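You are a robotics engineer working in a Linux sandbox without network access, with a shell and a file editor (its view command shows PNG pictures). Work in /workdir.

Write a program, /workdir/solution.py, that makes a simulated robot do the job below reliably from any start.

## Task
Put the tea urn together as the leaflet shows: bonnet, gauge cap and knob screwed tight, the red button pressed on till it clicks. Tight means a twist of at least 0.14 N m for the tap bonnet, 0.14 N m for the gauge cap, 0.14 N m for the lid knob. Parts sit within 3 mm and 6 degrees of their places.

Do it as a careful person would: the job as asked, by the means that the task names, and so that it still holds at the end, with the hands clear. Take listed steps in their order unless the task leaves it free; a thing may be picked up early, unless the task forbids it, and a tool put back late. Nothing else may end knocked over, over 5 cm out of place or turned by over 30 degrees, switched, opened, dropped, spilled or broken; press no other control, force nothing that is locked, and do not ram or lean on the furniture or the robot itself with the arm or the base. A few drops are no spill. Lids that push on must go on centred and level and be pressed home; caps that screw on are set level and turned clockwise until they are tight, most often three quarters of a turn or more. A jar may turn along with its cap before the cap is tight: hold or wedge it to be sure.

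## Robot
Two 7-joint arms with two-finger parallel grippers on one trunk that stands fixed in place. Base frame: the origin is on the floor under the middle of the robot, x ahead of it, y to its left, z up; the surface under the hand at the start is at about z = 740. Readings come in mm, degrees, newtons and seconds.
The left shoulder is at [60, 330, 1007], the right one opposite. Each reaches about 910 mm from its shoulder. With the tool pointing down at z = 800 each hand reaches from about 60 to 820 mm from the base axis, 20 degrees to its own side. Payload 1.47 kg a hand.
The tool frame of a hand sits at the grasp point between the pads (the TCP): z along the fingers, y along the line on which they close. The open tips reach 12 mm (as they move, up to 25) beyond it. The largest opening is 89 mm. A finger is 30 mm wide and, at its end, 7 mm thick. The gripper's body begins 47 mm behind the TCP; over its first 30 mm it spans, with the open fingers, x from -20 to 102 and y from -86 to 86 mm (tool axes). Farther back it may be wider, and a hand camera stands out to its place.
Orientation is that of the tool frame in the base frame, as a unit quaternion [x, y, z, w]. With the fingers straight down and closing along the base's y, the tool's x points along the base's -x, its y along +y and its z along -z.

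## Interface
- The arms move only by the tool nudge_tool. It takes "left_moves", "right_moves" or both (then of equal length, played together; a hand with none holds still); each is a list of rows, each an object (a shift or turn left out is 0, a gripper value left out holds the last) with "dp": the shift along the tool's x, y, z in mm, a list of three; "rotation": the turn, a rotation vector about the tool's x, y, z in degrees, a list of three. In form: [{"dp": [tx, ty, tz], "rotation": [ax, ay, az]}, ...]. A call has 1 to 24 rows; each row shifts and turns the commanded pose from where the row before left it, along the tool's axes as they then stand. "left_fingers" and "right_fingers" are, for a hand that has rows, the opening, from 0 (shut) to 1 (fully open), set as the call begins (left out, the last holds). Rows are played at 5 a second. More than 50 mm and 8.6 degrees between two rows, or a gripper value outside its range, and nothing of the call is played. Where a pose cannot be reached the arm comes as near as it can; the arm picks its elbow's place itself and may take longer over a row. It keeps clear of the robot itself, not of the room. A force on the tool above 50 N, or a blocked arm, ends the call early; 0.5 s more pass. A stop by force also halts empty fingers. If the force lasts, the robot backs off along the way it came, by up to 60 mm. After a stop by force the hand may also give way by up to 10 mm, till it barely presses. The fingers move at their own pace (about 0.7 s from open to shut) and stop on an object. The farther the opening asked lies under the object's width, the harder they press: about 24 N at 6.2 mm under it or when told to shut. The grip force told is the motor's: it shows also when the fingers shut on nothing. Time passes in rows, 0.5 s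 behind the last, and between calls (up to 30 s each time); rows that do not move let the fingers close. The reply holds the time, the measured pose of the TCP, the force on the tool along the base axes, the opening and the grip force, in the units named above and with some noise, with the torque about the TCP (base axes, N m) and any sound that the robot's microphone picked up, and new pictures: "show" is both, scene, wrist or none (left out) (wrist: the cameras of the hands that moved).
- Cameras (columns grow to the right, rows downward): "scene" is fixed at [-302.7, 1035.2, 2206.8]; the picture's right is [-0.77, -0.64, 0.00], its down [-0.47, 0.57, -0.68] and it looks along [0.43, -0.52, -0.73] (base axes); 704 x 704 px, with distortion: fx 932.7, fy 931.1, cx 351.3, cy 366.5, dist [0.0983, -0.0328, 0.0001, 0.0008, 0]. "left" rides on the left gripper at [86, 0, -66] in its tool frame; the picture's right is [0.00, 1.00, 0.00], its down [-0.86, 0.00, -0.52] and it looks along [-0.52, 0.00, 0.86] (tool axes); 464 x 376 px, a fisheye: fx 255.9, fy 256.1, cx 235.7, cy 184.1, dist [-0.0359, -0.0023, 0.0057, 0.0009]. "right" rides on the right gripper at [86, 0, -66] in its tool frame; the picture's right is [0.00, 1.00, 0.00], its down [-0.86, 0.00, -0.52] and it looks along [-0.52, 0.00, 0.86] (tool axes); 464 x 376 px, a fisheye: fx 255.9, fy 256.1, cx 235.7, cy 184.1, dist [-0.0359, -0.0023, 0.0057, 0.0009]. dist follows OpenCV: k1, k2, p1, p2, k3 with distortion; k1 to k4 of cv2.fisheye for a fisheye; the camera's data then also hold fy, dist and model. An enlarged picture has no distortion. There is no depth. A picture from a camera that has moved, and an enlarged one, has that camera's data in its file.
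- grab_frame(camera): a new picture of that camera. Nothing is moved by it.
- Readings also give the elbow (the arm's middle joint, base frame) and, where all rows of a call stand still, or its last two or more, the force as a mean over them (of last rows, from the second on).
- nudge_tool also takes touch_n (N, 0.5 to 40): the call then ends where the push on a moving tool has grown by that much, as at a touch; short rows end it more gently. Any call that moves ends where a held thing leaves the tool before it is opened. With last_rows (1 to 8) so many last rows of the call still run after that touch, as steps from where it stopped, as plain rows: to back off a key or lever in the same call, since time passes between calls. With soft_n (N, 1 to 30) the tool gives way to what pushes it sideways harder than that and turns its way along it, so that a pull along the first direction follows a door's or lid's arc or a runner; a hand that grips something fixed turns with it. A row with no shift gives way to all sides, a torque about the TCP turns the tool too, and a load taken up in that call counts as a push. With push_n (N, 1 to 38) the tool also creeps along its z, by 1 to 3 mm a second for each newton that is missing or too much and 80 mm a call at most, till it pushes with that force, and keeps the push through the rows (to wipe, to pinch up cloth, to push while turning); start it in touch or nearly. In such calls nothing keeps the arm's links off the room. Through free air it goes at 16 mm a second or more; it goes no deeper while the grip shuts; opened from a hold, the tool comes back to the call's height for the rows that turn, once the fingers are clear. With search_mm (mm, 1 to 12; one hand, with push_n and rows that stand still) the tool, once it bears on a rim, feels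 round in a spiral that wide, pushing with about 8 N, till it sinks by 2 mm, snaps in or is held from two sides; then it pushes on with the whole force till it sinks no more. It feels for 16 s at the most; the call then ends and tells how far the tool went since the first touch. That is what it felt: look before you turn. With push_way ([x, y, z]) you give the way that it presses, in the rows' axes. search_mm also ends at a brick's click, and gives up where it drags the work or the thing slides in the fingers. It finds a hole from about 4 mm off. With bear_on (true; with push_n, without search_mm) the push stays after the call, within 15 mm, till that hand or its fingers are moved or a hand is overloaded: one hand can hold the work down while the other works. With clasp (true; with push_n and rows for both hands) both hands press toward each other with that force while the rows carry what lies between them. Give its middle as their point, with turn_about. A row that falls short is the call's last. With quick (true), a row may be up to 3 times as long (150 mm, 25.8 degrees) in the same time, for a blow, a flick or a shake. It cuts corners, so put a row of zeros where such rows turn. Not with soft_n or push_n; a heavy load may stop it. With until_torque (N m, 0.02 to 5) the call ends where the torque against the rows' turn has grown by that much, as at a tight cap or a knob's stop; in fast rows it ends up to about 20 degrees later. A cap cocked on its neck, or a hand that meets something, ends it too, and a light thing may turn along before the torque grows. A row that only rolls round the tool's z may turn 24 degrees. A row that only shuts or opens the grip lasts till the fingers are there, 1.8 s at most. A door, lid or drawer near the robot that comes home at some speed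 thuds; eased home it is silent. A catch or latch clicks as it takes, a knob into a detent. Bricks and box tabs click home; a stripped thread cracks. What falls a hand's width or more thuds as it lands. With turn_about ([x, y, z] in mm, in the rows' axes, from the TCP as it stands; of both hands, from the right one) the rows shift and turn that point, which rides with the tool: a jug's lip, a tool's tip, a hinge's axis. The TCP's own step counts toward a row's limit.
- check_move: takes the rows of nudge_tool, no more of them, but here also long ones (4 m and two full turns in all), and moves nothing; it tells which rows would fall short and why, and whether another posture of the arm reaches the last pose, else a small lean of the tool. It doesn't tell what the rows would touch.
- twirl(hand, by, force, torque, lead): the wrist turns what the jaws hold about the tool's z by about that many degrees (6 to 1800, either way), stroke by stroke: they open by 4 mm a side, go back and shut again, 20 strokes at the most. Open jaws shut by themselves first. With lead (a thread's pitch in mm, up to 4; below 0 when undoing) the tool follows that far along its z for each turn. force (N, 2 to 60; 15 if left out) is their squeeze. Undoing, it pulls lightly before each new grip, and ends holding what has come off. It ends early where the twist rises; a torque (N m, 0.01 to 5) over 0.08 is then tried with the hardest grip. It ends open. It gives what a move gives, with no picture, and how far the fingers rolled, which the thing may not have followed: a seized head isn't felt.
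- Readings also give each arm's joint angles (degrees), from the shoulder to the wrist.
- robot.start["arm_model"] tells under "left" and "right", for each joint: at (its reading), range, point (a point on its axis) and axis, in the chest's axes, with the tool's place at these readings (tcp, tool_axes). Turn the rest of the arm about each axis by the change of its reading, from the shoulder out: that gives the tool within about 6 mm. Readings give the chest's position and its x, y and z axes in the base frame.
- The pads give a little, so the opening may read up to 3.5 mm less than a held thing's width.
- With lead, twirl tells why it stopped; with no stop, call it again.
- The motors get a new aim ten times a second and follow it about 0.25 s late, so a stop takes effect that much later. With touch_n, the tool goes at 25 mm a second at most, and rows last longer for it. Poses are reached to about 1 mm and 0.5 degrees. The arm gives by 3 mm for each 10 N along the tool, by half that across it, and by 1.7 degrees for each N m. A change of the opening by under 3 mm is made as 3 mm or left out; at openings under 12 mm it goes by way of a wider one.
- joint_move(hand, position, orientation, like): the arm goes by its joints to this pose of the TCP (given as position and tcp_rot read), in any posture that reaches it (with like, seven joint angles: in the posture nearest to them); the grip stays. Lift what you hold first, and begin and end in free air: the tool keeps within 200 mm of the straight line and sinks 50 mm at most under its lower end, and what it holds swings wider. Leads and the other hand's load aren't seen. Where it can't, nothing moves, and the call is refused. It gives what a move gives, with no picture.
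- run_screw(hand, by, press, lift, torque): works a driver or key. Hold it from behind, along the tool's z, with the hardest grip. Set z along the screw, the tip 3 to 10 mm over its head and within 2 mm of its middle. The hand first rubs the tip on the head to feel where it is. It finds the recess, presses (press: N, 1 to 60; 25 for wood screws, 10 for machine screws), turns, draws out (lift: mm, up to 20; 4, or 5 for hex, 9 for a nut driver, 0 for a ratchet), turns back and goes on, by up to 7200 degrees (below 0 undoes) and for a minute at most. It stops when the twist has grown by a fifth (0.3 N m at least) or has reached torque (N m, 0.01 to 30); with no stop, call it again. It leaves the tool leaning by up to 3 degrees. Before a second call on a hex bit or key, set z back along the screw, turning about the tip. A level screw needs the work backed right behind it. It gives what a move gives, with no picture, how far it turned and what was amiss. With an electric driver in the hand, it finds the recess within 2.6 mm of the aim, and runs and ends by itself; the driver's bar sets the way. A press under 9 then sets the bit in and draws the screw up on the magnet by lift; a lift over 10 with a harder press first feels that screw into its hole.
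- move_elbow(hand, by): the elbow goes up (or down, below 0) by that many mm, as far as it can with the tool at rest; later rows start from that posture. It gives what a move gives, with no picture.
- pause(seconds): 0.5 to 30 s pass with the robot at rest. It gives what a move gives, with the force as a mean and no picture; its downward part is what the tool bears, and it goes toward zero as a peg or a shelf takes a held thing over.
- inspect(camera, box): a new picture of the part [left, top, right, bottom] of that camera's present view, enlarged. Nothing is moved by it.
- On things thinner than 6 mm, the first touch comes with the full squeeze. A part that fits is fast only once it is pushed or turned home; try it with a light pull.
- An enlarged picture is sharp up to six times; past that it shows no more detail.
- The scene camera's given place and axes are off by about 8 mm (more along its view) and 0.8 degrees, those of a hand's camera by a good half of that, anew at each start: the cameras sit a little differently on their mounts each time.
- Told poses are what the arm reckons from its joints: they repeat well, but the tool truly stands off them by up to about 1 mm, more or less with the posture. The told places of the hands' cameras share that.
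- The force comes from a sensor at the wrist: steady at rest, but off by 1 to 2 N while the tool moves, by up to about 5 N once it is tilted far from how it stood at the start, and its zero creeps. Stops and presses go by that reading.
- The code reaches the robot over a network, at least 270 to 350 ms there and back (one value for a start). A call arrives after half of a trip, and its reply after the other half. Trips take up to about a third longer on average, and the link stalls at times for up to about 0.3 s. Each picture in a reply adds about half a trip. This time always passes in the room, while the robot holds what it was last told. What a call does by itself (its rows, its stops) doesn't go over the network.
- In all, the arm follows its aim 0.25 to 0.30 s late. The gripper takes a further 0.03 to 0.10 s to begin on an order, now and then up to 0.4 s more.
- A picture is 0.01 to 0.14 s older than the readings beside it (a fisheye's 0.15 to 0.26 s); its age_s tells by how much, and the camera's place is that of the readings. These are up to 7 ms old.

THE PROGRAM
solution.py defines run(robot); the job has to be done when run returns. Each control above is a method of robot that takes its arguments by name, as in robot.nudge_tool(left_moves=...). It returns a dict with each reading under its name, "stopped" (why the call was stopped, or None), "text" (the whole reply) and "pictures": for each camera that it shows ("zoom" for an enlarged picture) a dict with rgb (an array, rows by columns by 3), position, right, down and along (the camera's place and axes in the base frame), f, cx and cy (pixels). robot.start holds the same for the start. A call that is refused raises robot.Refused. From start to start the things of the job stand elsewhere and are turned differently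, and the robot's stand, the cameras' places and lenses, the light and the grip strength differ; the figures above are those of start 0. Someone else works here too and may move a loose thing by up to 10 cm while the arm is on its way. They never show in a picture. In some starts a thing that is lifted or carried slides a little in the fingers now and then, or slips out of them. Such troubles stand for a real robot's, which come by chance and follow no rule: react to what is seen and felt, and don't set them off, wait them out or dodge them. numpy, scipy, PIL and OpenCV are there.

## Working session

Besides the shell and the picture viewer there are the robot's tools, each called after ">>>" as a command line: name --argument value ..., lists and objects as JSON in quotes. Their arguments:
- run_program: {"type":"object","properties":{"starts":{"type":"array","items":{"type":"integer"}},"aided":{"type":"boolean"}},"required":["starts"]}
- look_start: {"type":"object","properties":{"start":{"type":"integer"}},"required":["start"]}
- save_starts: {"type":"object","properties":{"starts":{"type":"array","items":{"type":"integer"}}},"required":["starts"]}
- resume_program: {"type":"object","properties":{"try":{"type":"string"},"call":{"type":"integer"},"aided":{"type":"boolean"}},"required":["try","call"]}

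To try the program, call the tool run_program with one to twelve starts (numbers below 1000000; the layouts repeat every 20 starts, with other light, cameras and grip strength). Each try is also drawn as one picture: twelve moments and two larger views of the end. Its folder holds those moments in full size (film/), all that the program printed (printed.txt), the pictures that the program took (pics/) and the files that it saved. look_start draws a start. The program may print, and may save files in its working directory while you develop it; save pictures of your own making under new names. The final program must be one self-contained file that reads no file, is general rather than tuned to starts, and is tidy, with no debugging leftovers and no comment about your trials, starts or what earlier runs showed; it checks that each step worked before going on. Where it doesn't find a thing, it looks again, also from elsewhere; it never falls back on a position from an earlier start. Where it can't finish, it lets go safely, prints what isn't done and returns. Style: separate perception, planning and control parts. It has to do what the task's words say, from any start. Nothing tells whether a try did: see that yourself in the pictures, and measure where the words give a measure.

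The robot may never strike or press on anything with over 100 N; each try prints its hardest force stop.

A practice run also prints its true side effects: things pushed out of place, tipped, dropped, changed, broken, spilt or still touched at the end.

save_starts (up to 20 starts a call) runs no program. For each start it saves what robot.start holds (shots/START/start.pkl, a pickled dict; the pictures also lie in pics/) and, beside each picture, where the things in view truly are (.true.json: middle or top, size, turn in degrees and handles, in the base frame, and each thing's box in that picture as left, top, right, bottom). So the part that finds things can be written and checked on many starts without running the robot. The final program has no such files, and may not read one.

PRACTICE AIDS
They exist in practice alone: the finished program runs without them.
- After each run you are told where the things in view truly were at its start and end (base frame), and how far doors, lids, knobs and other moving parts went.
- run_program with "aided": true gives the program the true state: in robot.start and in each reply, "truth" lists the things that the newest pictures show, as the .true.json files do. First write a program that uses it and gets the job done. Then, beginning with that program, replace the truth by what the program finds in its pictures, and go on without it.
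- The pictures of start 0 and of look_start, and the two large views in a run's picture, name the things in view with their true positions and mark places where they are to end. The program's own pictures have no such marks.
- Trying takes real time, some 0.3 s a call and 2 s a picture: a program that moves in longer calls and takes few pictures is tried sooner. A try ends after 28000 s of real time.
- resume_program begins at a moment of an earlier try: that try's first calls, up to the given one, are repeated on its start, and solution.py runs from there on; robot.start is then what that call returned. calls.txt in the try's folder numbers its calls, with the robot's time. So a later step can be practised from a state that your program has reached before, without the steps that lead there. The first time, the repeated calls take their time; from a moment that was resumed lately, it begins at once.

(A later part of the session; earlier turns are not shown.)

```bash
cd /workdir; cat src/30_planning.py
```

```text
# ======================================================================================
# Planning: postures, clearance and grasps
# ======================================================================================

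SAFE = 22.0   # a grasp that costs more than this is near the end of the arm's reach or near other things
PLAY, SIDE_PLAY = 20.0, 11.0   # how much wider the fingers open than a part that stands, and one that has fallen
SIDE_RISE = 60.0


class Arm:
    """The kinematics of one arm, always with the elbow straight up."""

    def __init__(self, start, side):
        model = start["arm_model"][side]
        chest = shift(*start["chest position"])
        chest[:3, :3] = np.array(start["chest axes"], float).T
        self.sign = 1 if side == "left" else -1
        self.home, self.limits = np.array(model["at"]), np.array(model["range"])
        self.points, self.axes = apply(chest, model["point"]), unit(np.array(model["axis"]) @ chest[:3, :3].T)
        self.tool = shift(*apply(chest, model["tcp"]))
        self.tool[:3, :3] = Rotation.from_matrix(chest[:3, :3] @ np.array(model["tool_axes"]).T).as_matrix()
        self.shoulder = self.points[0]

    def forward(self, joints):
        """The tool's pose, and a point on each joint's axis with that axis."""
        turns = Rotation.from_rotvec(self.axes * np.radians(joints - self.home)[:, None]).as_matrix()
        chain, points, axes = np.eye(4), np.empty((7, 3)), np.empty((7, 3))
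        for i, (point, axis, link) in enumerate(zip(self.points, self.axes, turns)):
            points[i], axes[i] = chain[:3, :3] @ point + chain[:3, 3], chain[:3, :3] @ axis
            chain[:3, 3] += chain[:3, :3] @ (point - link @ point)
            chain[:3, :3] = chain[:3, :3] @ link
        return chain @ self.tool, points, axes

    def bearing(self, point):
        return math.degrees(math.atan2(point[1] - self.shoulder[1], point[0] - self.shoulder[0]))

    def solve(self, pose, margin=4.0, bend=0.0):
        """Joint angles for this pose of the tool, or None where it is near a limit or bends the elbow too little."""
        free = [0, 1, 3, 4, 5, 6]
        joints = np.array([-self.sign * self.bearing(place_of(pose)), 5, 0, 95, 0, 85, 0.0])
        tool, _, axes = self.forward(joints)
        joints[6] = math.degrees(math.atan2(np.cross(tool[:3, 0], pose[:3, 0]) @ axes[6], tool[:3, 0] @ pose[:3, 0]))
        for _ in range(25):
            tool, points, axes = self.forward(joints)
            miss = np.r_[(pose - tool)[:3, 3] / 300, cv2.Rodrigues(pose[:3, :3] @ tool[:3, :3].T)[0].ravel()]
            if norm(miss) < 1e-3:
                joints[6] = wrap(joints[6])
                spare = np.minimum(joints - self.limits[:, 0], self.limits[:, 1] - joints)
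                return joints if spare.min() > margin and joints[3] > max(24 + margin, bend) else None
            slopes = np.vstack([np.cross(axes, tool[:3, 3] - points).T / 300, axes.T])[:, free]
            step = np.degrees(np.linalg.solve(slopes.T @ slopes + 1e-3 * np.eye(6), slopes.T @ miss))
            joints[free] += step * min(1.0, 30 / abs(step).max())
        return None

    def arc(self, start, end):
        """Poses of the tool while the joints go straight from one posture to another."""
        return [self.forward(joints)[0] for joints in np.linspace(start, end, 9)]

    def forearm(self, joints):
        """Middles of balls that cover the arm from the elbow to the gripper. The wrist sits in a fork on its outer side."""
        tool, points, axes = self.forward(joints)
        wrist, fork = points[5], 55 * self.sign * axes[5]
        back = axes[4] * np.sign(axes[4] @ (points[3] - wrist))
        corners = [points[3], wrist + 290 * back, wrist + 210 * back, wrist + 130 * back, wrist + 60 * back + fork,
                   wrist + fork, wrist - 0.15 * fork, *apply(tool, [(0, 0, -285), (0, 0, -215)])]
        return np.vstack([np.linspace(first, last, 3) for first, last in zip(corners, corners[1:])])

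    def strain(self, joints):
        """Grows as the arm comes near full stretch or the end of a joint's range, or folds onto its shoulder."""
        spare = np.minimum(joints - self.limits[:, 0], self.limits[:, 1] - joints)
        folded = joints[3] > 162 and abs(joints[4]) > 70
        return float(np.sum(np.maximum(0, 1 - spare / 30) ** 2) * 10 + max(0.0, 55 - joints[3]) / 2
                     + abs(joints[4]) / 15 + 40 * folded)


@dataclass
class Room:
    """What is known to stand where."""
    stand: list                                 # shapes and poses of the robot's own fixed parts
    urn: np.ndarray = None
    holder: np.ndarray = None
    loose: dict = field(default_factory=dict)   # part: pose
    fitted: list = field(default_factory=list)
    clutter: Ground = None                      # things that are no part of the job
    brink: Ground = None                        # the table's edges

    def site(self, part):
        return self.urn @ shift(*part.site)

    def ceiling(self):
        """Above this height the air is free everywhere."""
        return TABLE + 25 + max([270] + [part.site[2] + part.height for part in self.fitted])

    def fixed(self):
        """Shapes and poses of the urn, of the parts in it, and of the tube's holder."""
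        things = [(URN, self.urn), (HOLDER, self.holder), *((part.shape, self.site(part)) for part in self.fitted)]
        return [(shape, pose) for shape, pose in things if pose is not None]

    def things(self, but=None):
        return self.fixed() + [(part.shape, pose) for part, pose in self.loose.items() if part is not but]

    def around(self, point, but=None):
        """The things that may hide this point from a hand's camera."""
        return [(shape, pose) for shape, pose in self.things(but) if norm((place_of(pose) - point)[:2]) < shape.size + 80]

    def crowding(self, points):
        """Grows as these points come near the clutter."""
        low = points[points[:, 2] < TABLE + 290]
        gaps = self.clutter.distance(low) + 0.22 * (low[:, 2] - TABLE)
        return (max(0.0, 45 - gaps.min(initial=45)) / 10) ** 2


def clearance(things, points, enough):
    """How far these points stay from the things; it tells no more than enough."""
    for shape, pose in things:
        near = points[np.linalg.norm(points - pose[:3, 3], axis=1) < shape.size + enough]
        if len(near):
            enough = min(enough, shape.distance(apply(inverse(pose), near)).min())
    return enough


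def leeway(arm, room, joints, points, but):
    """How far the forearm and these points of the hand stay from all known things."""
    things = room.things(but)
    return min(clearance(things + room.stand, points, 30.0), clearance(things, arm.forearm(joints), 80.0) - 50)


@dataclass
class Plan:
    """How one hand takes a part and where it lets it go."""
    side: str
    width: float
    play: float              # by how much the fingers open wider than that as they come down
    in_part: np.ndarray
    grasp: np.ndarray
    release: np.ndarray
    risk: float              # the cost of taking the part
    cost: float
    final: bool = True       # if not, the part is set down on the table, from where it can be taken better

    @property
    def opening(self):
        return min(FULL_OPENING, self.width + self.play)


def is_upright(pose):
    return tilt_of(pose) < 30


def grasp_in_part(part, grip, pitch):
    """The tool's pose in the part's frame. A leaning hand holds it nearer the pads' lower corner."""
    pad = np.clip(pitch / 2.5, -12, 12)
    height = part.floor + (PAD_HALF_WIDTH - 2 - abs(pad)) * math.sin(math.radians(abs(pitch)))
    return shift(*grip, height) @ attitude(0, pitch) @ shift(-pad, 0, -tip_reach(part.width))


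def look_height(part):
    """How far above its grasp the hand stops to look at a part."""
    return part.height - part.floor + 22 + 0.6 * part.radius


def start_height(part, pose):
    """From how far above the hand comes straight down to a part at this pose."""
    return look_height(part) if is_upright(pose) else SIDE_RISE


def hover_pose(part, tool):
    """Where the hand holds a part to look at it and its gates, given the tool's pose with the part at its site."""
    away = unit(-tool[:3, 0] * (1, 1, 0))
    return shift(*(part.hover + part.aside * away)) @ tool


def pose_cost(arm, room, tools, skin, part, margin):
    """The cost of the hand's way through these poses, the lowest first, or None if it can't be done."""
    postures = [arm.solve(tool, 8.0) for tool in (tools[0], *tools[-2:])]
    if any(joints is None or abs(postures[0][6] - joints[6]) > 90 for joints in postures):
        return None
    points = np.vstack([apply(tool, skin) for tool in tools])
    clear = leeway(arm, room, postures[0], points, part)
    if clear < margin:
        return None
    crowding = room.crowding(points) + room.crowding(arm.forearm(postures[0]) - 50 * UP)
    return max(map(arm.strain, postures)) + 60 / clear + abs(postures[0][6]) / 60 + crowding


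def cheapest(arm, room, part, in_part, ways, skin, margin):
    """Cost and first pose of the best of these ways from which the hand can also rise with the part."""
    costs = [(pose_cost(arm, room, tools, skin, part, margin), tools) for tools in ways]
    body = np.vstack([skin, apply(inverse(in_part), part.skin)])
    for cost, tools in sorted((pair for pair in costs if pair[0] is not None), key=lambda pair: pair[0]):
        if way_up(arm, room, tools[-1], body, part):
            return cost, tools[0]
    return None, None


def plan_release(arm, room, part, in_part):
    """The best pose of the tool with the part at its site."""
    skin = hand_shape(part.width + 8).skin(12)
    if part.oblong:
        yaws = [0]
    elif part.site[:2] == TAP:
        yaws = [arm.sign * yaw for yaw in (10, 25, 40)]
    else:
        yaws = range(0, 360, 20)
    tools = [room.site(part) @ turn(z=yaw) @ in_part for yaw in yaws]
    ways = [[*(shift(z=rise) @ tool for rise in np.linspace(part.drop, part.over - part.site[2], 3)), hover_pose(part, tool)]
            for tool in tools]
    return cheapest(arm, room, part, in_part, ways, skin[skin[:, 2] < -20], 0.5)


def plan_pick(arm, room, part, in_part, pose, step=15):
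    """The best pose of the tool on the part where it stands at this pose."""
    skin = hand_shape(part.width + PLAY).skin(12)
    tools = [pose @ turn(z=yaw) @ in_part for yaw in range(0, 360, 180 if part.oblong else step)]
    ways = [[shift(z=rise) @ tool for rise in np.linspace(0, look_height(part) + 5, 3)] for tool in tools]
    return cheapest(arm, room, part, in_part, ways, skin, 4.0)


def grasps(arms, part, pose, pitches):
    """Each hand that is near enough, with each way of holding the part and the cost of choosing these."""
    for (side, arm), pitch, grip in itertools.product(arms.items(), pitches, part.grips):
        beyond = -arm.sign * pose[1, 3]
        if beyond < 230 and norm(place_of(pose) - arm.shoulder) < 950:
            yield side, grasp_in_part(part, grip, pitch), abs(pitch) / (1.5 if part.thread else 3) + max(0.0, beyond) / 15


def plan_direct(arms, room, part, pose):
    """Ways to bring a part from this pose to its site, the best first."""
    plans = []
    for side, in_part, cost in grasps(arms, part, pose, part.pitches):
        risk, grasp = plan_pick(arms[side], room, part, in_part, pose)
        more, release = (None, None) if grasp is None else plan_release(arms[side], room, part, in_part)
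        if release is not None:
            plans.append(Plan(side, part.width, PLAY, in_part, grasp, release, risk, risk + cost + more))
    return sorted(plans, key=lambda plan: plan.cost)


def free_places(room, part, radius):
    """Places on the open table with this much room round them, the handiest first."""
    places = np.array(list(itertools.product(range(280, 700, 20), range(-480, 481, 20), [TABLE])))
    places = places[np.minimum(room.clutter.distance(places) - 25, room.brink.distance(places)) > radius + 15]
    things = room.things(part) + [(URN, room.urn @ shift(z=-200))]
    gaps = [shape.distance(apply(inverse(pose), places + height * UP)) for shape, pose in things for height in (3, 40)]
    spare = np.minimum(np.min(gaps, axis=0) - radius, 90)
    order = np.argsort(0.15 * abs(places[:, 1]) + 0.15 * abs(places[:, 0] - 450) - spare)
    chosen = []
    for place in places[order][spare[order] > 15]:
        if len(chosen) < 14 and all(norm(place - other) > 50 for other in chosen):
            chosen.append(place)
    return chosen


def free_spots(room, part):
    """Poses on the open table at which a part could be stood, the handiest first."""
    yaws = range(0, 180, 30) if part.oblong else (0,)
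    return [shift(*place) @ turn(z=yaw) for place in free_places(room, part, part.radius) for yaw in yaws]


def plan_relay(arms, room, part):
    """Ways to set a part down where a hand can take it well, the best first."""
    pose, picks, plans = room.loose[part], [], []
    for side, in_part, cost in grasps(arms, part, pose, (0, 12, 24, 36, -12, -24, -36)):
        risk, grasp = plan_pick(arms[side], room, part, in_part, pose, 10)
        if grasp is not None:
            picks.append(Plan(side, part.width, PLAY, in_part, grasp, None, risk, risk + cost, final=False))
    for spot in free_spots(room, part) if picks else ():
        if not any(plan.risk < SAFE for plan in plan_direct(arms, room, part, spot)):
            continue
        for pick in picks:
            more, release = plan_pick(arms[pick.side], room, part, pick.in_part, spot)
            if release is not None and more < SAFE:
                plans.append(replace(pick, release=release, cost=pick.cost + more))
        if plans:
            break
    return sorted(plans, key=lambda plan: plan.cost)


def side_grasp(part, pose, spin, pitch, tilt):
    """A grasp at the waist for taking a part at this pose and setting it down with this tilt.

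    Gives its cost, the tool's pose in the part's frame and the part's pose as it is let go over the origin.
    The less room the table leaves the fingers, the nearer to a corner of the pads the part is held.
    """
    tip, hand = tip_reach(part.girth), hand_shape(part.girth + 1)
    held = shift(z=part.waist) @ attitude(spin, pitch)
    end = turn(y=math.copysign(tilt, pitch)) @ turn(z=-spin) @ shift(z=-part.height / 2)
    end = shift(z=TABLE - apply(end, part.skin)[:, 2].min()) @ end
    corners = hand.skin(200)
    least = TABLE + np.where(corners[:, 2] > -5, 0.6, 12.0)
    first, last = ((apply(where @ held, corners)[:, 2] - least).min() for where in (pose, end))
    choices = []
    for aside, depth in itertools.product(range(-12, 13, 2), (3, 5, 8, 12)):
        offset = np.array([-aside, 0, depth - tip])
        clear, fall = first + (pose @ held)[2, :3] @ offset, max(0.0, -last - (end @ held)[2, :3] @ offset)
        if clear > 0 and fall < (min(18, part.tipping / 2) if tilt < 60 else 18):
            cost = 0.6 * fall + max(3 - clear, 0) + 12 / depth + 12 / (PAD_HALF_WIDTH - abs(aside))
            choices.append((cost, held @ shift(*offset), shift(z=fall) @ end))
    if choices:
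        cost, in_part, end = min(choices, key=lambda choice: choice[0])
        leans = np.array([180 - tilt_of(where @ held) for where in (pose, end)])
        if hand.distance(apply(inverse(in_part), part.skin)).min() > 0:
            return cost + np.sum((leans / 30) ** 2) + (6 * tilt / part.tipping if tilt < 60 else 0), in_part, end
    return None


def side_grasps(part, pose, tilts):
    """All such grasps in which the pads close along a level line, the cheapest first."""
    pitches = range(25, 50, 10) if part.stands and tilts[0] == 0 else range(-175, 180, 10)
    ways = itertools.product(range(90, 450, 180 if part.oblong else 45), pitches, tilts)
    ways = [(spin, pitch, tilt) for spin, pitch, tilt in ways
            if abs((pose @ attitude(spin))[2, 1]) < 0.25 and (pose @ attitude(spin, pitch))[2, 2] < -0.3]
    return sorted(filter(None, (side_grasp(part, pose, *way) for way in ways)), key=lambda grasp: grasp[0])


def leaning_cost(arm, room, part, tool):
    """The cost of a pose in which the hand may lean low over the table, or None if it can't be taken."""
    skin = hand_shape(part.girth + SIDE_PLAY).skin(12)
    cost = pose_cost(arm, room, [shift(z=rise) @ tool for rise in np.linspace(0, SIDE_RISE, 3)], skin, part, 1.5)
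    if cost is None or (tilt_of(tool) < 160 and room.crowding(apply(tool, skin[skin[:, 2] < -30])) > 8):
        return None
    forearm = arm.forearm(arm.solve(tool))
    free = min(clearance(room.stand, forearm[6:], 80.0), forearm[:, 2].min() - TABLE) > 60
    return cost if free and way_up(arm, room, tool, skin, part) else None


def plan_lay_down(arm, room, part, in_part, end):
    """Where to let a part go on the open table. If it doesn't stand yet, the hand has to be able to go on from there."""
    points = apply(end, part.skin)
    rests = shift(z=TABLE - points[:, 2].min()) @ end
    onward = [grasp for _, grasp, _ in side_grasps(part, rests, (0, part.tipping))[:5]] if 60 < tilt_of(end) < 120 else []
    for place in free_places(room, part, norm(np.ptp(points[:, :2], axis=0)) / 2):
        spots = [shift(*place[:2]) @ turn(z=yaw) for yaw in range(0, 360, 30) if place[1] * arm.sign > -150]
        costs = [(leaning_cost(arm, room, part, spot @ end @ in_part) or SAFE, spot) for spot in spots]
        for cost, spot in sorted((pair for pair in costs if pair[0] < SAFE), key=lambda pair: pair[0]):
            if not onward or any((leaning_cost(arm, room, part, spot @ rests @ grasp) or SAFE) < SAFE for grasp in onward):
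                return cost, spot @ end @ in_part
    return None, None


def plan_righting(arms, room, part):
    """Ways to turn a fallen part upright, or else part of the way, or else to lay it where that can be done.

    The tube can't be stood on the table, so it goes to its site in the grasp in which it was turned.
    """
    pose, plans = room.loose[part], []
    upright = (0,) if part.stands else (0, part.tipping / 2, part.tipping)
    for tilts in [upright, *((tilt,) for tilt in sorted(part.tilts)[1:] if tilt < tilt_of(pose) + 20)]:
        picks, final = [], bool(part.stands) and tilts is upright
        for (cost, in_part, end), (side, arm) in itertools.product(side_grasps(part, pose, tilts), arms.items()):
            risk = leaning_cost(arm, room, part, pose @ in_part) if pose[1, 3] * arm.sign > -230 and len(picks) < 12 else None
            if risk is not None and (risk < SAFE or tilts[0] > tilt_of(pose) - 20):
                picks.append((Plan(side, part.girth, SIDE_PLAY, in_part, pose @ in_part, None, risk, risk + cost, final), end))
        for pick, end in sorted(picks, key=lambda pair: pair[0].cost)[:3]:
            arm = arms[pick.side]
            more, release = plan_release(arm, room, part, pick.in_part) if final else plan_lay_down(arm, room, part, pick.in_part, end)
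            if release is not None:
                plans.append(replace(pick, release=release, cost=pick.cost + more))
        if plans:
            break
    return sorted(plans, key=lambda plan: plan.cost)


def plan_part(arms, room, part):
    """Ways to go on with a part, the best first. One that is awkward to take is first set down elsewhere."""
    if not is_upright(room.loose[part]):
        return plan_righting(arms, room, part)
    plans = plan_direct(arms, room, part, room.loose[part])
    if not part.stands and not any(plan.risk < SAFE for plan in plans):
        relays = plan_relay(arms, room, part)
        plans = sorted(plans + relays, key=lambda plan: plan.risk + (0 if plan.final else 8))
    return plans


def plan_looks(arm, room, point, height, count=3):
    """Poses at this height from which the hand sees a point on the table well, from sides that lie far apart."""
    skin, choices = hand_shape(FULL_OPENING).skin(20), []
    for yaw, pitch in itertools.product(range(0, 360, 30), (0, 25)):
        tool = shift(*point[:2], TABLE) @ attitude(yaw, pitch) @ shift(z=-height)
        cost = pose_cost(arm, room, [tool], skin, None, 12.0)
        if cost is not None and way_up(arm, room, tool, skin):
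            choices.append((cost + pitch / 5, yaw, tool))
    looks = []
    for _, yaw, tool in sorted(choices, key=lambda choice: choice[0]):
        if all(abs(wrap(yaw - other)) >= 90 for other, _ in looks):
            looks.append((yaw, tool))
    return sorted((tool for _, tool in looks[:count]), key=lambda tool: arm.solve(tool)[6])


def plan_stroke(arm, room, part, tool, axis):
    """The angles, from this pose, between which the hand can turn about a part that it screws on."""
    skin = hand_shape(part.width + 10).skin(12)
    skin = skin[skin[:, 2] < -20]

    def limit(step):
        angle, joints = 0, arm.solve(tool, 1.0)
        while joints is not None and abs(angle) < 330:
            pose = about(axis, turn(z=angle + step)) @ tool
            ahead = arm.solve(pose, 12.0)
            if ahead is None or abs(ahead - joints).max() > 20:
                break
            if leeway(arm, room, ahead, apply(shift(z=-part.thread) @ pose, skin), part) < 3:
                break
            angle, joints = angle + step, ahead
        return angle

    return limit(5), limit(-5)


def foot_pose(facing, point, height, fulcrum=None):
    """A part's pose with its foot at this height over a point: upright, or on the line to a fulcrum."""
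    pose = shift(*point[:2], TABLE + height) @ turn(z=facing)
    if fulcrum is None:
        return pose
    lean = turn(*np.degrees(np.cross(UP, unit(fulcrum - point))))
    return about(point, lean) @ pose


def descent(first, last, marks):
    """Heights on the way down: in short steps near the marks, where a touch is likely."""
    heights = [first]
    while heights[-1] > last:
        near = any(-3 < heights[-1] - mark < 8 for mark in marks)
        heights.append(max(last, heights[-1] - (1.0 if near else 4.0)))
    return heights


# Where to try when a part comes down on an edge. Pictures are least sure along x, the way to the camera.
PECKS = [(0, 0), (-1, 0), (1, 0), (-0.5, -0.9), (0.5, 0.9), (-0.5, 0.9), (0.5, -0.9), (-2, 0), (2, 0),
         (1.5, 0.9), (-1.5, -0.9), (1.5, -0.9), (-1.5, 0.9), (0, 1.8), (0, -1.8)]
SIDE_PECKS = [(0, 0), (0, 1), (0, -1), (0, 2), (0, -2), (0, 3), (0, -3)]


def way_up(arm, room, pose, body, but=None, bend=31.0):
    """Poses from this one to above the ceiling: straight up, and sideways where the arm's reach ends."""
    way = [pose]
    need = room.ceiling() - apply(pose, body)[:, 2].min()
    if need <= 0:
        return way
    if arm.solve(shift(z=need) @ pose, 1.0, bend) is not None:
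        return [pose, shift(z=need) @ pose]
    for rise in np.diff(spaced(0, need, 30)):
        choices = []
        for aside in 0, 15, 30, 50:
            for row in circle(aside, rise, step=aside / 2)[:, :3] if aside else [rise * UP]:
                trial = shift(*row) @ way[-1]
                joints = arm.solve(trial, 1.0, bend)
                if joints is not None:
                    points = np.vstack([apply(blend(way[-1], trial, share), body) for share in (0.5, 1)])
                    choices.append((leeway(arm, room, joints, points, but) - room.crowding(points), trial))
            if choices and max(clear for clear, _ in choices) > 8:
                break
        else:
            return None
        way.append(max(choices, key=lambda choice: choice[0] + arm.solve(choice[1], 1.0)[3] / 2)[1])
    return way


def way_across(arm, room, first, last, body, depth=0):
    """Joint moves between two poses above the ceiling, with stops where one move would stray."""
    start, end = arm.solve(first, 1.0), arm.solve(last, 1.0)
    if start is not None and end is not None and depth < 2:
        poses = arm.arc(start, end)
        sag = room.ceiling() - min(apply(pose, body)[:, 2].min() for pose in poses)
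        if sag > 10 or norm((poses[4] - blend(first, last, 0.5))[:3, 3]) > 120:
            halfway = way_up(arm, room, poses[4], body)
            if halfway:
                return (way_across(arm, room, first, halfway[-1], body, depth + 1)
                        + way_across(arm, room, halfway[-1], last, body, depth + 1))
    return [(last, end)]


def plan_route(arm, room, here, goal, body):
    """The way to a goal: poses up to the free air, joint moves across it, and poses down again."""
    up, down = (way_up(arm, room, pose, body) or way_up(arm, room, pose, body, bend=0.0) for pose in (here, goal))
    if up is None or down is None or arm.solve(goal, 1.0) is None:
        return None
    across = way_across(arm, room, up[-1], down[-1], body) if mismatch(up[-1], down[-1]) > 0.1 else []
    return up[1:], across, down[-2::-1]


def within_reach(arm, pose):
    """This pose, drawn towards the shoulder as far as the arm needs it to be."""
    inward = unit((arm.shoulder - place_of(pose)) * (1, 1, 0))
    trials = (shift(*(way * inward)) @ pose for way in range(0, 200, 15))
    return next((trial for trial in trials if arm.solve(trial) is not None), None)
```

```bash
cd /workdir; cat src/40_control.py src/45_grip.py
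```

```text
# ======================================================================================
# Control: one hand with its camera
# ======================================================================================

GIVE = np.array([0.15, 0.15, 0.33])   # mm by which an arm that points down gives for each newton


class Trouble(Exception):
    """A step did not work out; the text says what was seen or felt."""


class Impasse(Exception):
    """There is no safe way to go on."""


class Hand:
    """Moves one arm and keeps its latest readings."""

    def __init__(self, robot, side):
        self.robot, self.side, self.arm = robot, side, Arm(robot.start, side)
        self.sounds = []
        self.read(robot.start)
        self.aim = self.pose
        self.mount = np.eye(4)
        picture = robot.start["pictures"][side]
        self.lens = View(picture, picture["position"], self.mount)
        self.camera = inverse(self.pose) @ self.lens.told

    def read(self, reply):
        def reading(name):
            return np.array(reply[f"{self.side}_{name}"], float)

        self.pose = shift(*reading("position"))
        self.pose[:3, :3] = Rotation.from_quat(reading("tcp_rot")).as_matrix()
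        self.force, self.moment, self.joints = reading("contact_force"), reading("moment"), reading("joint angles")
        self.gap, self.squeeze = float(reading("finger_gap")), float(reading("finger_force"))
        self.stopped = reply["stopped"]
        self.sounds += [line for line in reply["text"].splitlines() if line.startswith("heard")]

    def call(self, control, **arguments):
        try:
            return getattr(self.robot, control)(**arguments)
        except self.robot.Refused as refusal:
            raise Trouble(f"the robot refused {control}: {refusal}") from refusal

    def play(self, poses, opening=None, **options):
        """Goes through the poses, a row each. Tells whether something stopped it."""
        if opening is not None:
            options[f"{self.side}_fingers"] = float(np.clip(opening / FULL_OPENING, 0, 1))
        for first in range(0, len(poses), 24):
            path = [self.aim, *poses[first:first + 24]]
            steps = [inverse(before) @ after for before, after in zip(path, path[1:])]
            rows = [{"dp": place_of(step).tolist(), "rotation": rotation_of(step).tolist()} for step in steps]
            self.read(self.call("nudge_tool", **{f"{self.side}_moves": rows}, **options))
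            self.aim = path[-1]
            if self.stopped:
                between = [blend(*pair, share) for pair in zip(path, path[1:]) for share in np.linspace(0, 1, 11)]
                self.aim = min(between, key=lambda pose: mismatch(pose, self.pose))
            if mismatch(self.aim, self.pose) > 1.8 + 0.4 * norm(self.force):
                self.aim = self.pose
            if self.stopped and "left the tool" in self.stopped:
                raise Trouble("it slipped out of the fingers")
            if self.stopped:
                return True
        return False

    def glide(self, poses, opening=None, **options):
        """Goes through poses at which nothing should be in the way."""
        if self.play(poses, opening, **options):
            raise Trouble(f"the {self.side} hand was stopped: {self.stopped}")

    def move(self, target, step=45.0, opening=None):
        """Goes straight through free air."""
        for _ in range(3):
            self.glide(line(self.aim, target, step), opening)
            if mismatch(target, self.aim) < 0.1:
                return
        raise Trouble(f"the {self.side} hand can't reach its pose")

    def feel(self, target, force=3.0, step=1.0):
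        """Creeps towards a pose. Tells whether it touched something on the way."""
        return self.play(line(self.aim, target, step), touch_n=force)

    def probe(self, poses, force=3.5):
        """Follows the poses until something is in the way. A touch counts once it is felt twice at the same place."""
        touch = None
        while poses and self.play(poses, touch_n=force):
            if touch is not None and mismatch(touch, self.pose) < 0.8:
                return True
            touch, left = self.pose, mismatch(self.aim, poses[-1])
            poses = [pose for pose in poses if mismatch(pose, poses[-1]) < left - 0.3]
            poses[:1] = line(self.aim, poses[0], 1.0) if poses else []
        return False

    def sink_to(self, target, slow):
        """Comes down to a pose, slowly for the last stretch, unless something is in the way."""
        near = shift(z=slow) @ target
        self.probe(line(self.aim, near, 4) + line(near, target, 1.0), 4.0)

    def feel_for_hole(self, width, force=8.0):
        """Bears down and feels round in a spiral until the held thing sinks."""
        down = (self.aim[:3, :3].T @ -UP).tolist()
        reply = self.call("nudge_tool", **{f"{self.side}_moves": [{"dp": [0, 0, 0]}] * 2}, push_n=force, search_mm=width, push_way=down)
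        self.read(reply)
        self.aim = shift(*-self.force * GIVE) @ self.pose
        log('   searched', place_of(self.pose), self.force, reply['text'][-300:].replace('\n', ' / '))
        self.play([shift(z=0.3) @ self.pose])

    def swing(self, target, joints):
        """Goes by the joints. Where the robot finds no such way, the tool follows the same arc row by row."""
        try:
            self.read(self.robot.joint_move(hand=self.side, position=place_of(target).tolist(), like=joints.tolist(),
                                            orientation=Rotation.from_matrix(target[:3, :3]).as_quat().tolist()))
        except self.robot.Refused:
            log('   refused', self.joints, joints, place_of(target), yaw_of(target))
            arc = [self.aim, *self.arm.arc(self.joints, joints)[1:-1], target]
            self.glide([pose for pair in zip(arc, arc[1:]) for pose in line(*pair, 45)])
            return self.move(target)
        self.aim = self.pose if self.stopped else target
        if self.stopped:
            raise Trouble(f"the {self.side} arm was stopped: {self.stopped}")

    def set_fingers(self, opening):
        self.play([self.aim], opening)

    def twist(self, axis):
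        """The torque that works against a clockwise turn about the upright through this point."""
        return float((self.moment + np.cross((place_of(self.pose) - axis) / 1000, self.force))[2])

    def rest(self, seconds=0.5):
        self.read(self.call("pause", seconds=seconds))

    def frame(self):
        return self.view(self.call("grab_frame", camera=self.side), self.side)

    def close_up(self, points, margin=8):
        """An enlarged picture around these points."""
        pixels = self.lens.pixels(apply(inverse(self.pose @ self.camera @ self.mount), points))
        size = np.array(self.lens.rgb.shape[1::-1])
        low, high = np.clip(pixels.min(axis=0), 0, size), np.clip(pixels.max(axis=0), 0, size)
        half = np.clip((high - low).max() / 2 + margin, 58, size.min() / 2 - 1)
        middle = np.clip((low + high) / 2, half, size - half)
        box = [float(value) for value in (*(middle - half), *(middle + half))]
        return self.view(self.call("inspect", camera=self.side, box=box), "zoom")

    def view(self, reply, name):
        if f"{self.side}_position" in reply:
            self.read(reply)
        place = place_of(self.pose @ self.camera)
        return View(reply["pictures"][name], place, self.mount, [(gripper_shape(self.gap), self.pose)])

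    def rise_to(self, height):
        if height > self.aim[2, 3] + 1:
            self.move(shift(z=height - self.aim[2, 3]) @ self.aim, 15)

    def travel(self, room, goal, load=None, opening=None):
        """Goes up, across at a safe height and down again to the goal."""
        route = plan_route(self.arm, room, self.aim, goal, self.body(load))
        if route is None:
            raise Trouble(f"the {self.side} hand has no free way")
        up, across, down = route
        for pose in up:
            self.move(pose)
        for pose, joints in across:
            self.swing(pose, joints)
        for pose in down:
            self.move(pose, opening=opening)
        if opening is not None and abs(self.gap - opening) > 3:
            self.set_fingers(opening)

    def body(self, load=None):
        """Points all over the hand and what it holds, in the tool frame."""
        skin = hand_shape(self.gap).skin(20)
        return skin if load is None else np.vstack([skin, load])


class Grip:
    """A hand that holds a part, and what it can do with it."""

    def __init__(self, hand, part, held, width):
        self.hand, self.part, self.held, self.width = hand, part, held, width

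    @property
    def pose(self):
        return self.hand.pose @ self.held

    @property
    def foot(self):
        return self.pose[2, 3] - TABLE

    @property
    def load(self):
        return apply(self.held, self.part.skin)

    @property
    def holds(self):
        return max(self.width - 4, 3.2) < self.hand.gap < self.width + 2.5 and self.hand.squeeze > 8

    def make_sure(self):
        if not self.holds:
            raise Trouble(f"the fingers don't hold the {self.part.name}: they stand at {self.hand.gap} mm")

    def tool_for(self, pose):
        return pose @ inverse(self.held)

    def let_go(self, play=8.0):
        self.hand.set_fingers(self.width + play)

    def pass_gate(self, facing, point, rest, end, fulcrum=None):
        """Lowers the part past a point, towards the height of the end. Where it meets an edge, it tries beside it."""
        hand, level, touches = self.hand, point[2] - TABLE, []
        through = level - min(4.0, (level - rest) / 2)
        for count, peck in enumerate(SIDE_PECKS if self.part.oblong else PECKS):
            aim = point + apply(turn(z=facing), (*peck, 0))
            path = [self.tool_for(foot_pose(facing, aim, height, fulcrum)) for height in descent(level + 3, end, (level, rest))]
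            hand.probe(line(hand.aim, path[0], 4) + path[1:])
            log('   gate', level, peck, bool(hand.stopped), place_of(self.pose) - (0, 0, TABLE), hand.force)
            self.make_sure()
            touches.append(self.foot)
            if self.part.thread and self.foot > through and count % 5 == 0:
                hand.feel_for_hole(3 + count // 5)
                aim[:2] = self.pose[:2, 3]
                if self.foot < max(touches) - 1.6:
                    hand.probe(line(hand.aim, shift(z=end - self.foot) @ hand.aim, 1.0))
                log('   sunk', place_of(self.pose) - (0, 0, TABLE), hand.force)
            if self.foot < through or self.foot < min(max(touches) - 1.6, rest + 2):
                return aim
            hand.move(shift(z=max(level + 3 - self.foot, 2)) @ hand.aim)
        raise Trouble(f"the {self.part.name} meets something {min(touches):.0f} mm above the table")

    def lower(self, facing, points):
        """Lowers the part through all its gates, which lie at these points, until it rests."""
        part, last = self.part, None
        ends = [gate.level + 3 for gate in part.gates[1:]] + [part.rest - (0 if part.drop else 6)]
        for point, end in zip(points, ends):
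            last = self.pass_gate(facing, point, part.rest, end, last if last is not None and last[2] - point[2] > 60 else None)

    def hinge_in(self, facing, point):
        """Lowers the near end into a tray, draws it against the tray's near wall and then lets the far end down."""
        hand, ahead, depth = self.hand, turn(z=facing)[:3, 0], point[2] - TABLE - 6
        tipped = Grip(hand, self.part, self.held @ about((self.part.skin[:, 0].min(), 0, 0), turn(y=7)), self.width)
        inside = tipped.pass_gate(facing, point + 3.5 * ahead, self.part.rest, depth)
        drawn = foot_pose(facing, inside - 6.5 * ahead, depth)
        hand.probe(line(hand.aim, tipped.tool_for(drawn), 1.5))
        hand.probe(line(hand.aim, self.tool_for(drawn), 1.5, 1.0))
        hand.probe(line(hand.aim, shift(z=self.part.rest - 6 - self.foot) @ hand.aim, 1.0))
        log('   hinged', place_of(self.pose) - (0, 0, TABLE), hand.force)

    def slide_to(self, site):
        """Slides the part ahead until it meets its stop, which has to be at its site."""
        ahead = site[:3, 0]
        way, lifted = (place_of(site) - place_of(self.pose)) @ ahead + 8, shift(z=1) @ self.hand.aim
        met = self.hand.probe([lifted, *line(lifted, shift(*way * ahead) @ lifted, 1.0)])
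        log('   slid', met, place_of(inverse(site) @ self.pose), self.hand.force)
        if not met or (place_of(site) - place_of(self.pose)) @ ahead > 2.5:
            raise Trouble(f"the {self.part.name} doesn't meet its stop where it should")
        self.hand.move(shift(*-ahead) @ self.hand.aim)

    def press(self, force):
        self.hand.feel(shift(z=-3 - force / 3) @ self.hand.aim, force, 0.5)
        log('   pressed', force, self.foot, self.hand.force, self.hand.sounds)
        self.hand.play([self.hand.pose])

    def is_fast(self):
        """Tries the part with a light pull."""
        start = self.hand.aim
        fast = self.hand.feel(shift(z=5) @ start, 4.0)
        log('   pull', fast, self.foot, self.hand.force)
        self.hand.feel(start, 4.0)
        return fast

    def snap_on(self):
        """Presses the part down, harder each time, until it is heard to click."""
        for force in 16, 22, 30:
            if any("snap" in sound or "click" in sound for sound in self.hand.sounds):
                return
            self.press(force)
        if not self.is_fast():
            raise Trouble(f"the {self.part.name} doesn't click on")


class Screwing:
    """Turns a part that is held on its seat clockwise, stroke by stroke, until it is tight."""

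    TIGHT = 0.21    # N m, with a margin over what is asked
    BEARING = 4.0   # N with which the hand bears on the part while that turns freely

    def __init__(self, grip, room):
        self.grip, self.hand, self.part = grip, grip.hand, grip.part
        self.axis, self.base = place_of(grip.pose), grip.hand.aim
        self.first, self.last = plan_stroke(self.hand.arm, room, self.part, self.base, self.axis)
        self.angle = self.sunk = self.turned = 0.0
        self.free_run = 360 * (self.part.thread - 1.3) / self.part.lead
        log('   window', self.first, self.last)

    def tool(self, angle, depth):
        return shift(z=-depth) @ about(self.axis, turn(z=angle)) @ self.base

    def go(self, angles, depth, **options):
        """Turns through these angles, following the thread down from this depth."""
        poses = [self.tool(angle, depth + self.part.lead * (self.start - angle) / 360) for angle in angles]
        stopped = self.hand.play(poses, **options)
        reached = min(spaced(self.angle, angles[-1], 0.5), key=lambda angle: mismatch(self.tool(angle, depth), self.hand.aim))
        reached = reached if stopped else angles[-1]
        self.turned += self.angle - reached
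        self.angle = reached
        return stopped

    def wring(self):
        """Turns on in small steps under the part's full push. Tells whether the twist came to be tight."""
        hand, depth = self.hand, GIVE[2] * self.part.push
        for step in range(12):
            self.go([self.angle - 1.5, self.angle - 3], self.sunk + depth)
            twist, push = hand.twist(self.axis) - self.idle_twist, hand.force[2] - self.idle_push
            log('   step', self.angle, 'tw %.3f' % twist, hand.force, 'z %.1f' % self.grip.foot)
            if twist > self.TIGHT or (step > 2 and twist < 0.1) or self.angle < self.last - 8:
                return twist > self.TIGHT
            depth += np.clip(0.5 * GIVE[2] * (self.part.push - push), -1, 0.4)
        return False

    def stroke(self):
        """Turns as far as the hand can. Tells whether the part is tight."""
        hand, height = self.hand, self.hand.pose[2, 3]
        self.start, self.idle_twist, self.idle_push = self.angle, hand.twist(self.axis), hand.force[2]
        for _ in range(4):
            spare = max(0.0, self.free_run - self.turned)
            brisk = max(self.angle - spare, self.last) if tilt_of(self.base) > 175 else self.angle
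            push = self.BEARING if spare > self.angle - self.last else self.part.push
            stopped = self.go([*spaced(self.angle, brisk, 18)[:-1], *spaced(brisk, self.last, 8.4)], self.sunk + GIVE[2] * push,
                              until_torque=0.13, quick=bool(brisk < self.angle))
            log('   stroke', stopped, self.angle, self.turned, 'z %.1f' % (hand.pose[2, 3] - height), 'tw %.3f %.3f' % (self.idle_twist, hand.twist(self.axis)), hand.force)
            if (stopped or hand.twist(self.axis) - self.idle_twist > 0.1) and self.wring():
                hand.play([hand.pose])
                return True
            if self.angle < self.last + 5:
                break
        self.sunk = min(self.sunk + height - hand.pose[2, 3], self.part.thread)
        return False

    def regrip(self):
        """Lets go, turns back and takes hold again."""
        hand = self.hand
        hand.play([self.tool(self.angle, self.sunk)], self.part.width + 9)
        hand.glide([self.tool(angle, self.sunk) for angle in spaced(self.angle, self.first, 24)], quick=True)
        self.angle = self.first
        hand.set_fingers(0)
        log('   regrip', hand.gap, 'sunk %.2f' % self.sunk, hand.force)
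        self.grip.make_sure()

    def run(self):
        while not self.stroke():
            if self.turned > self.free_run + 1200:
                raise Trouble(f"the {self.part.name} doesn't get tight")
            self.regrip()
```

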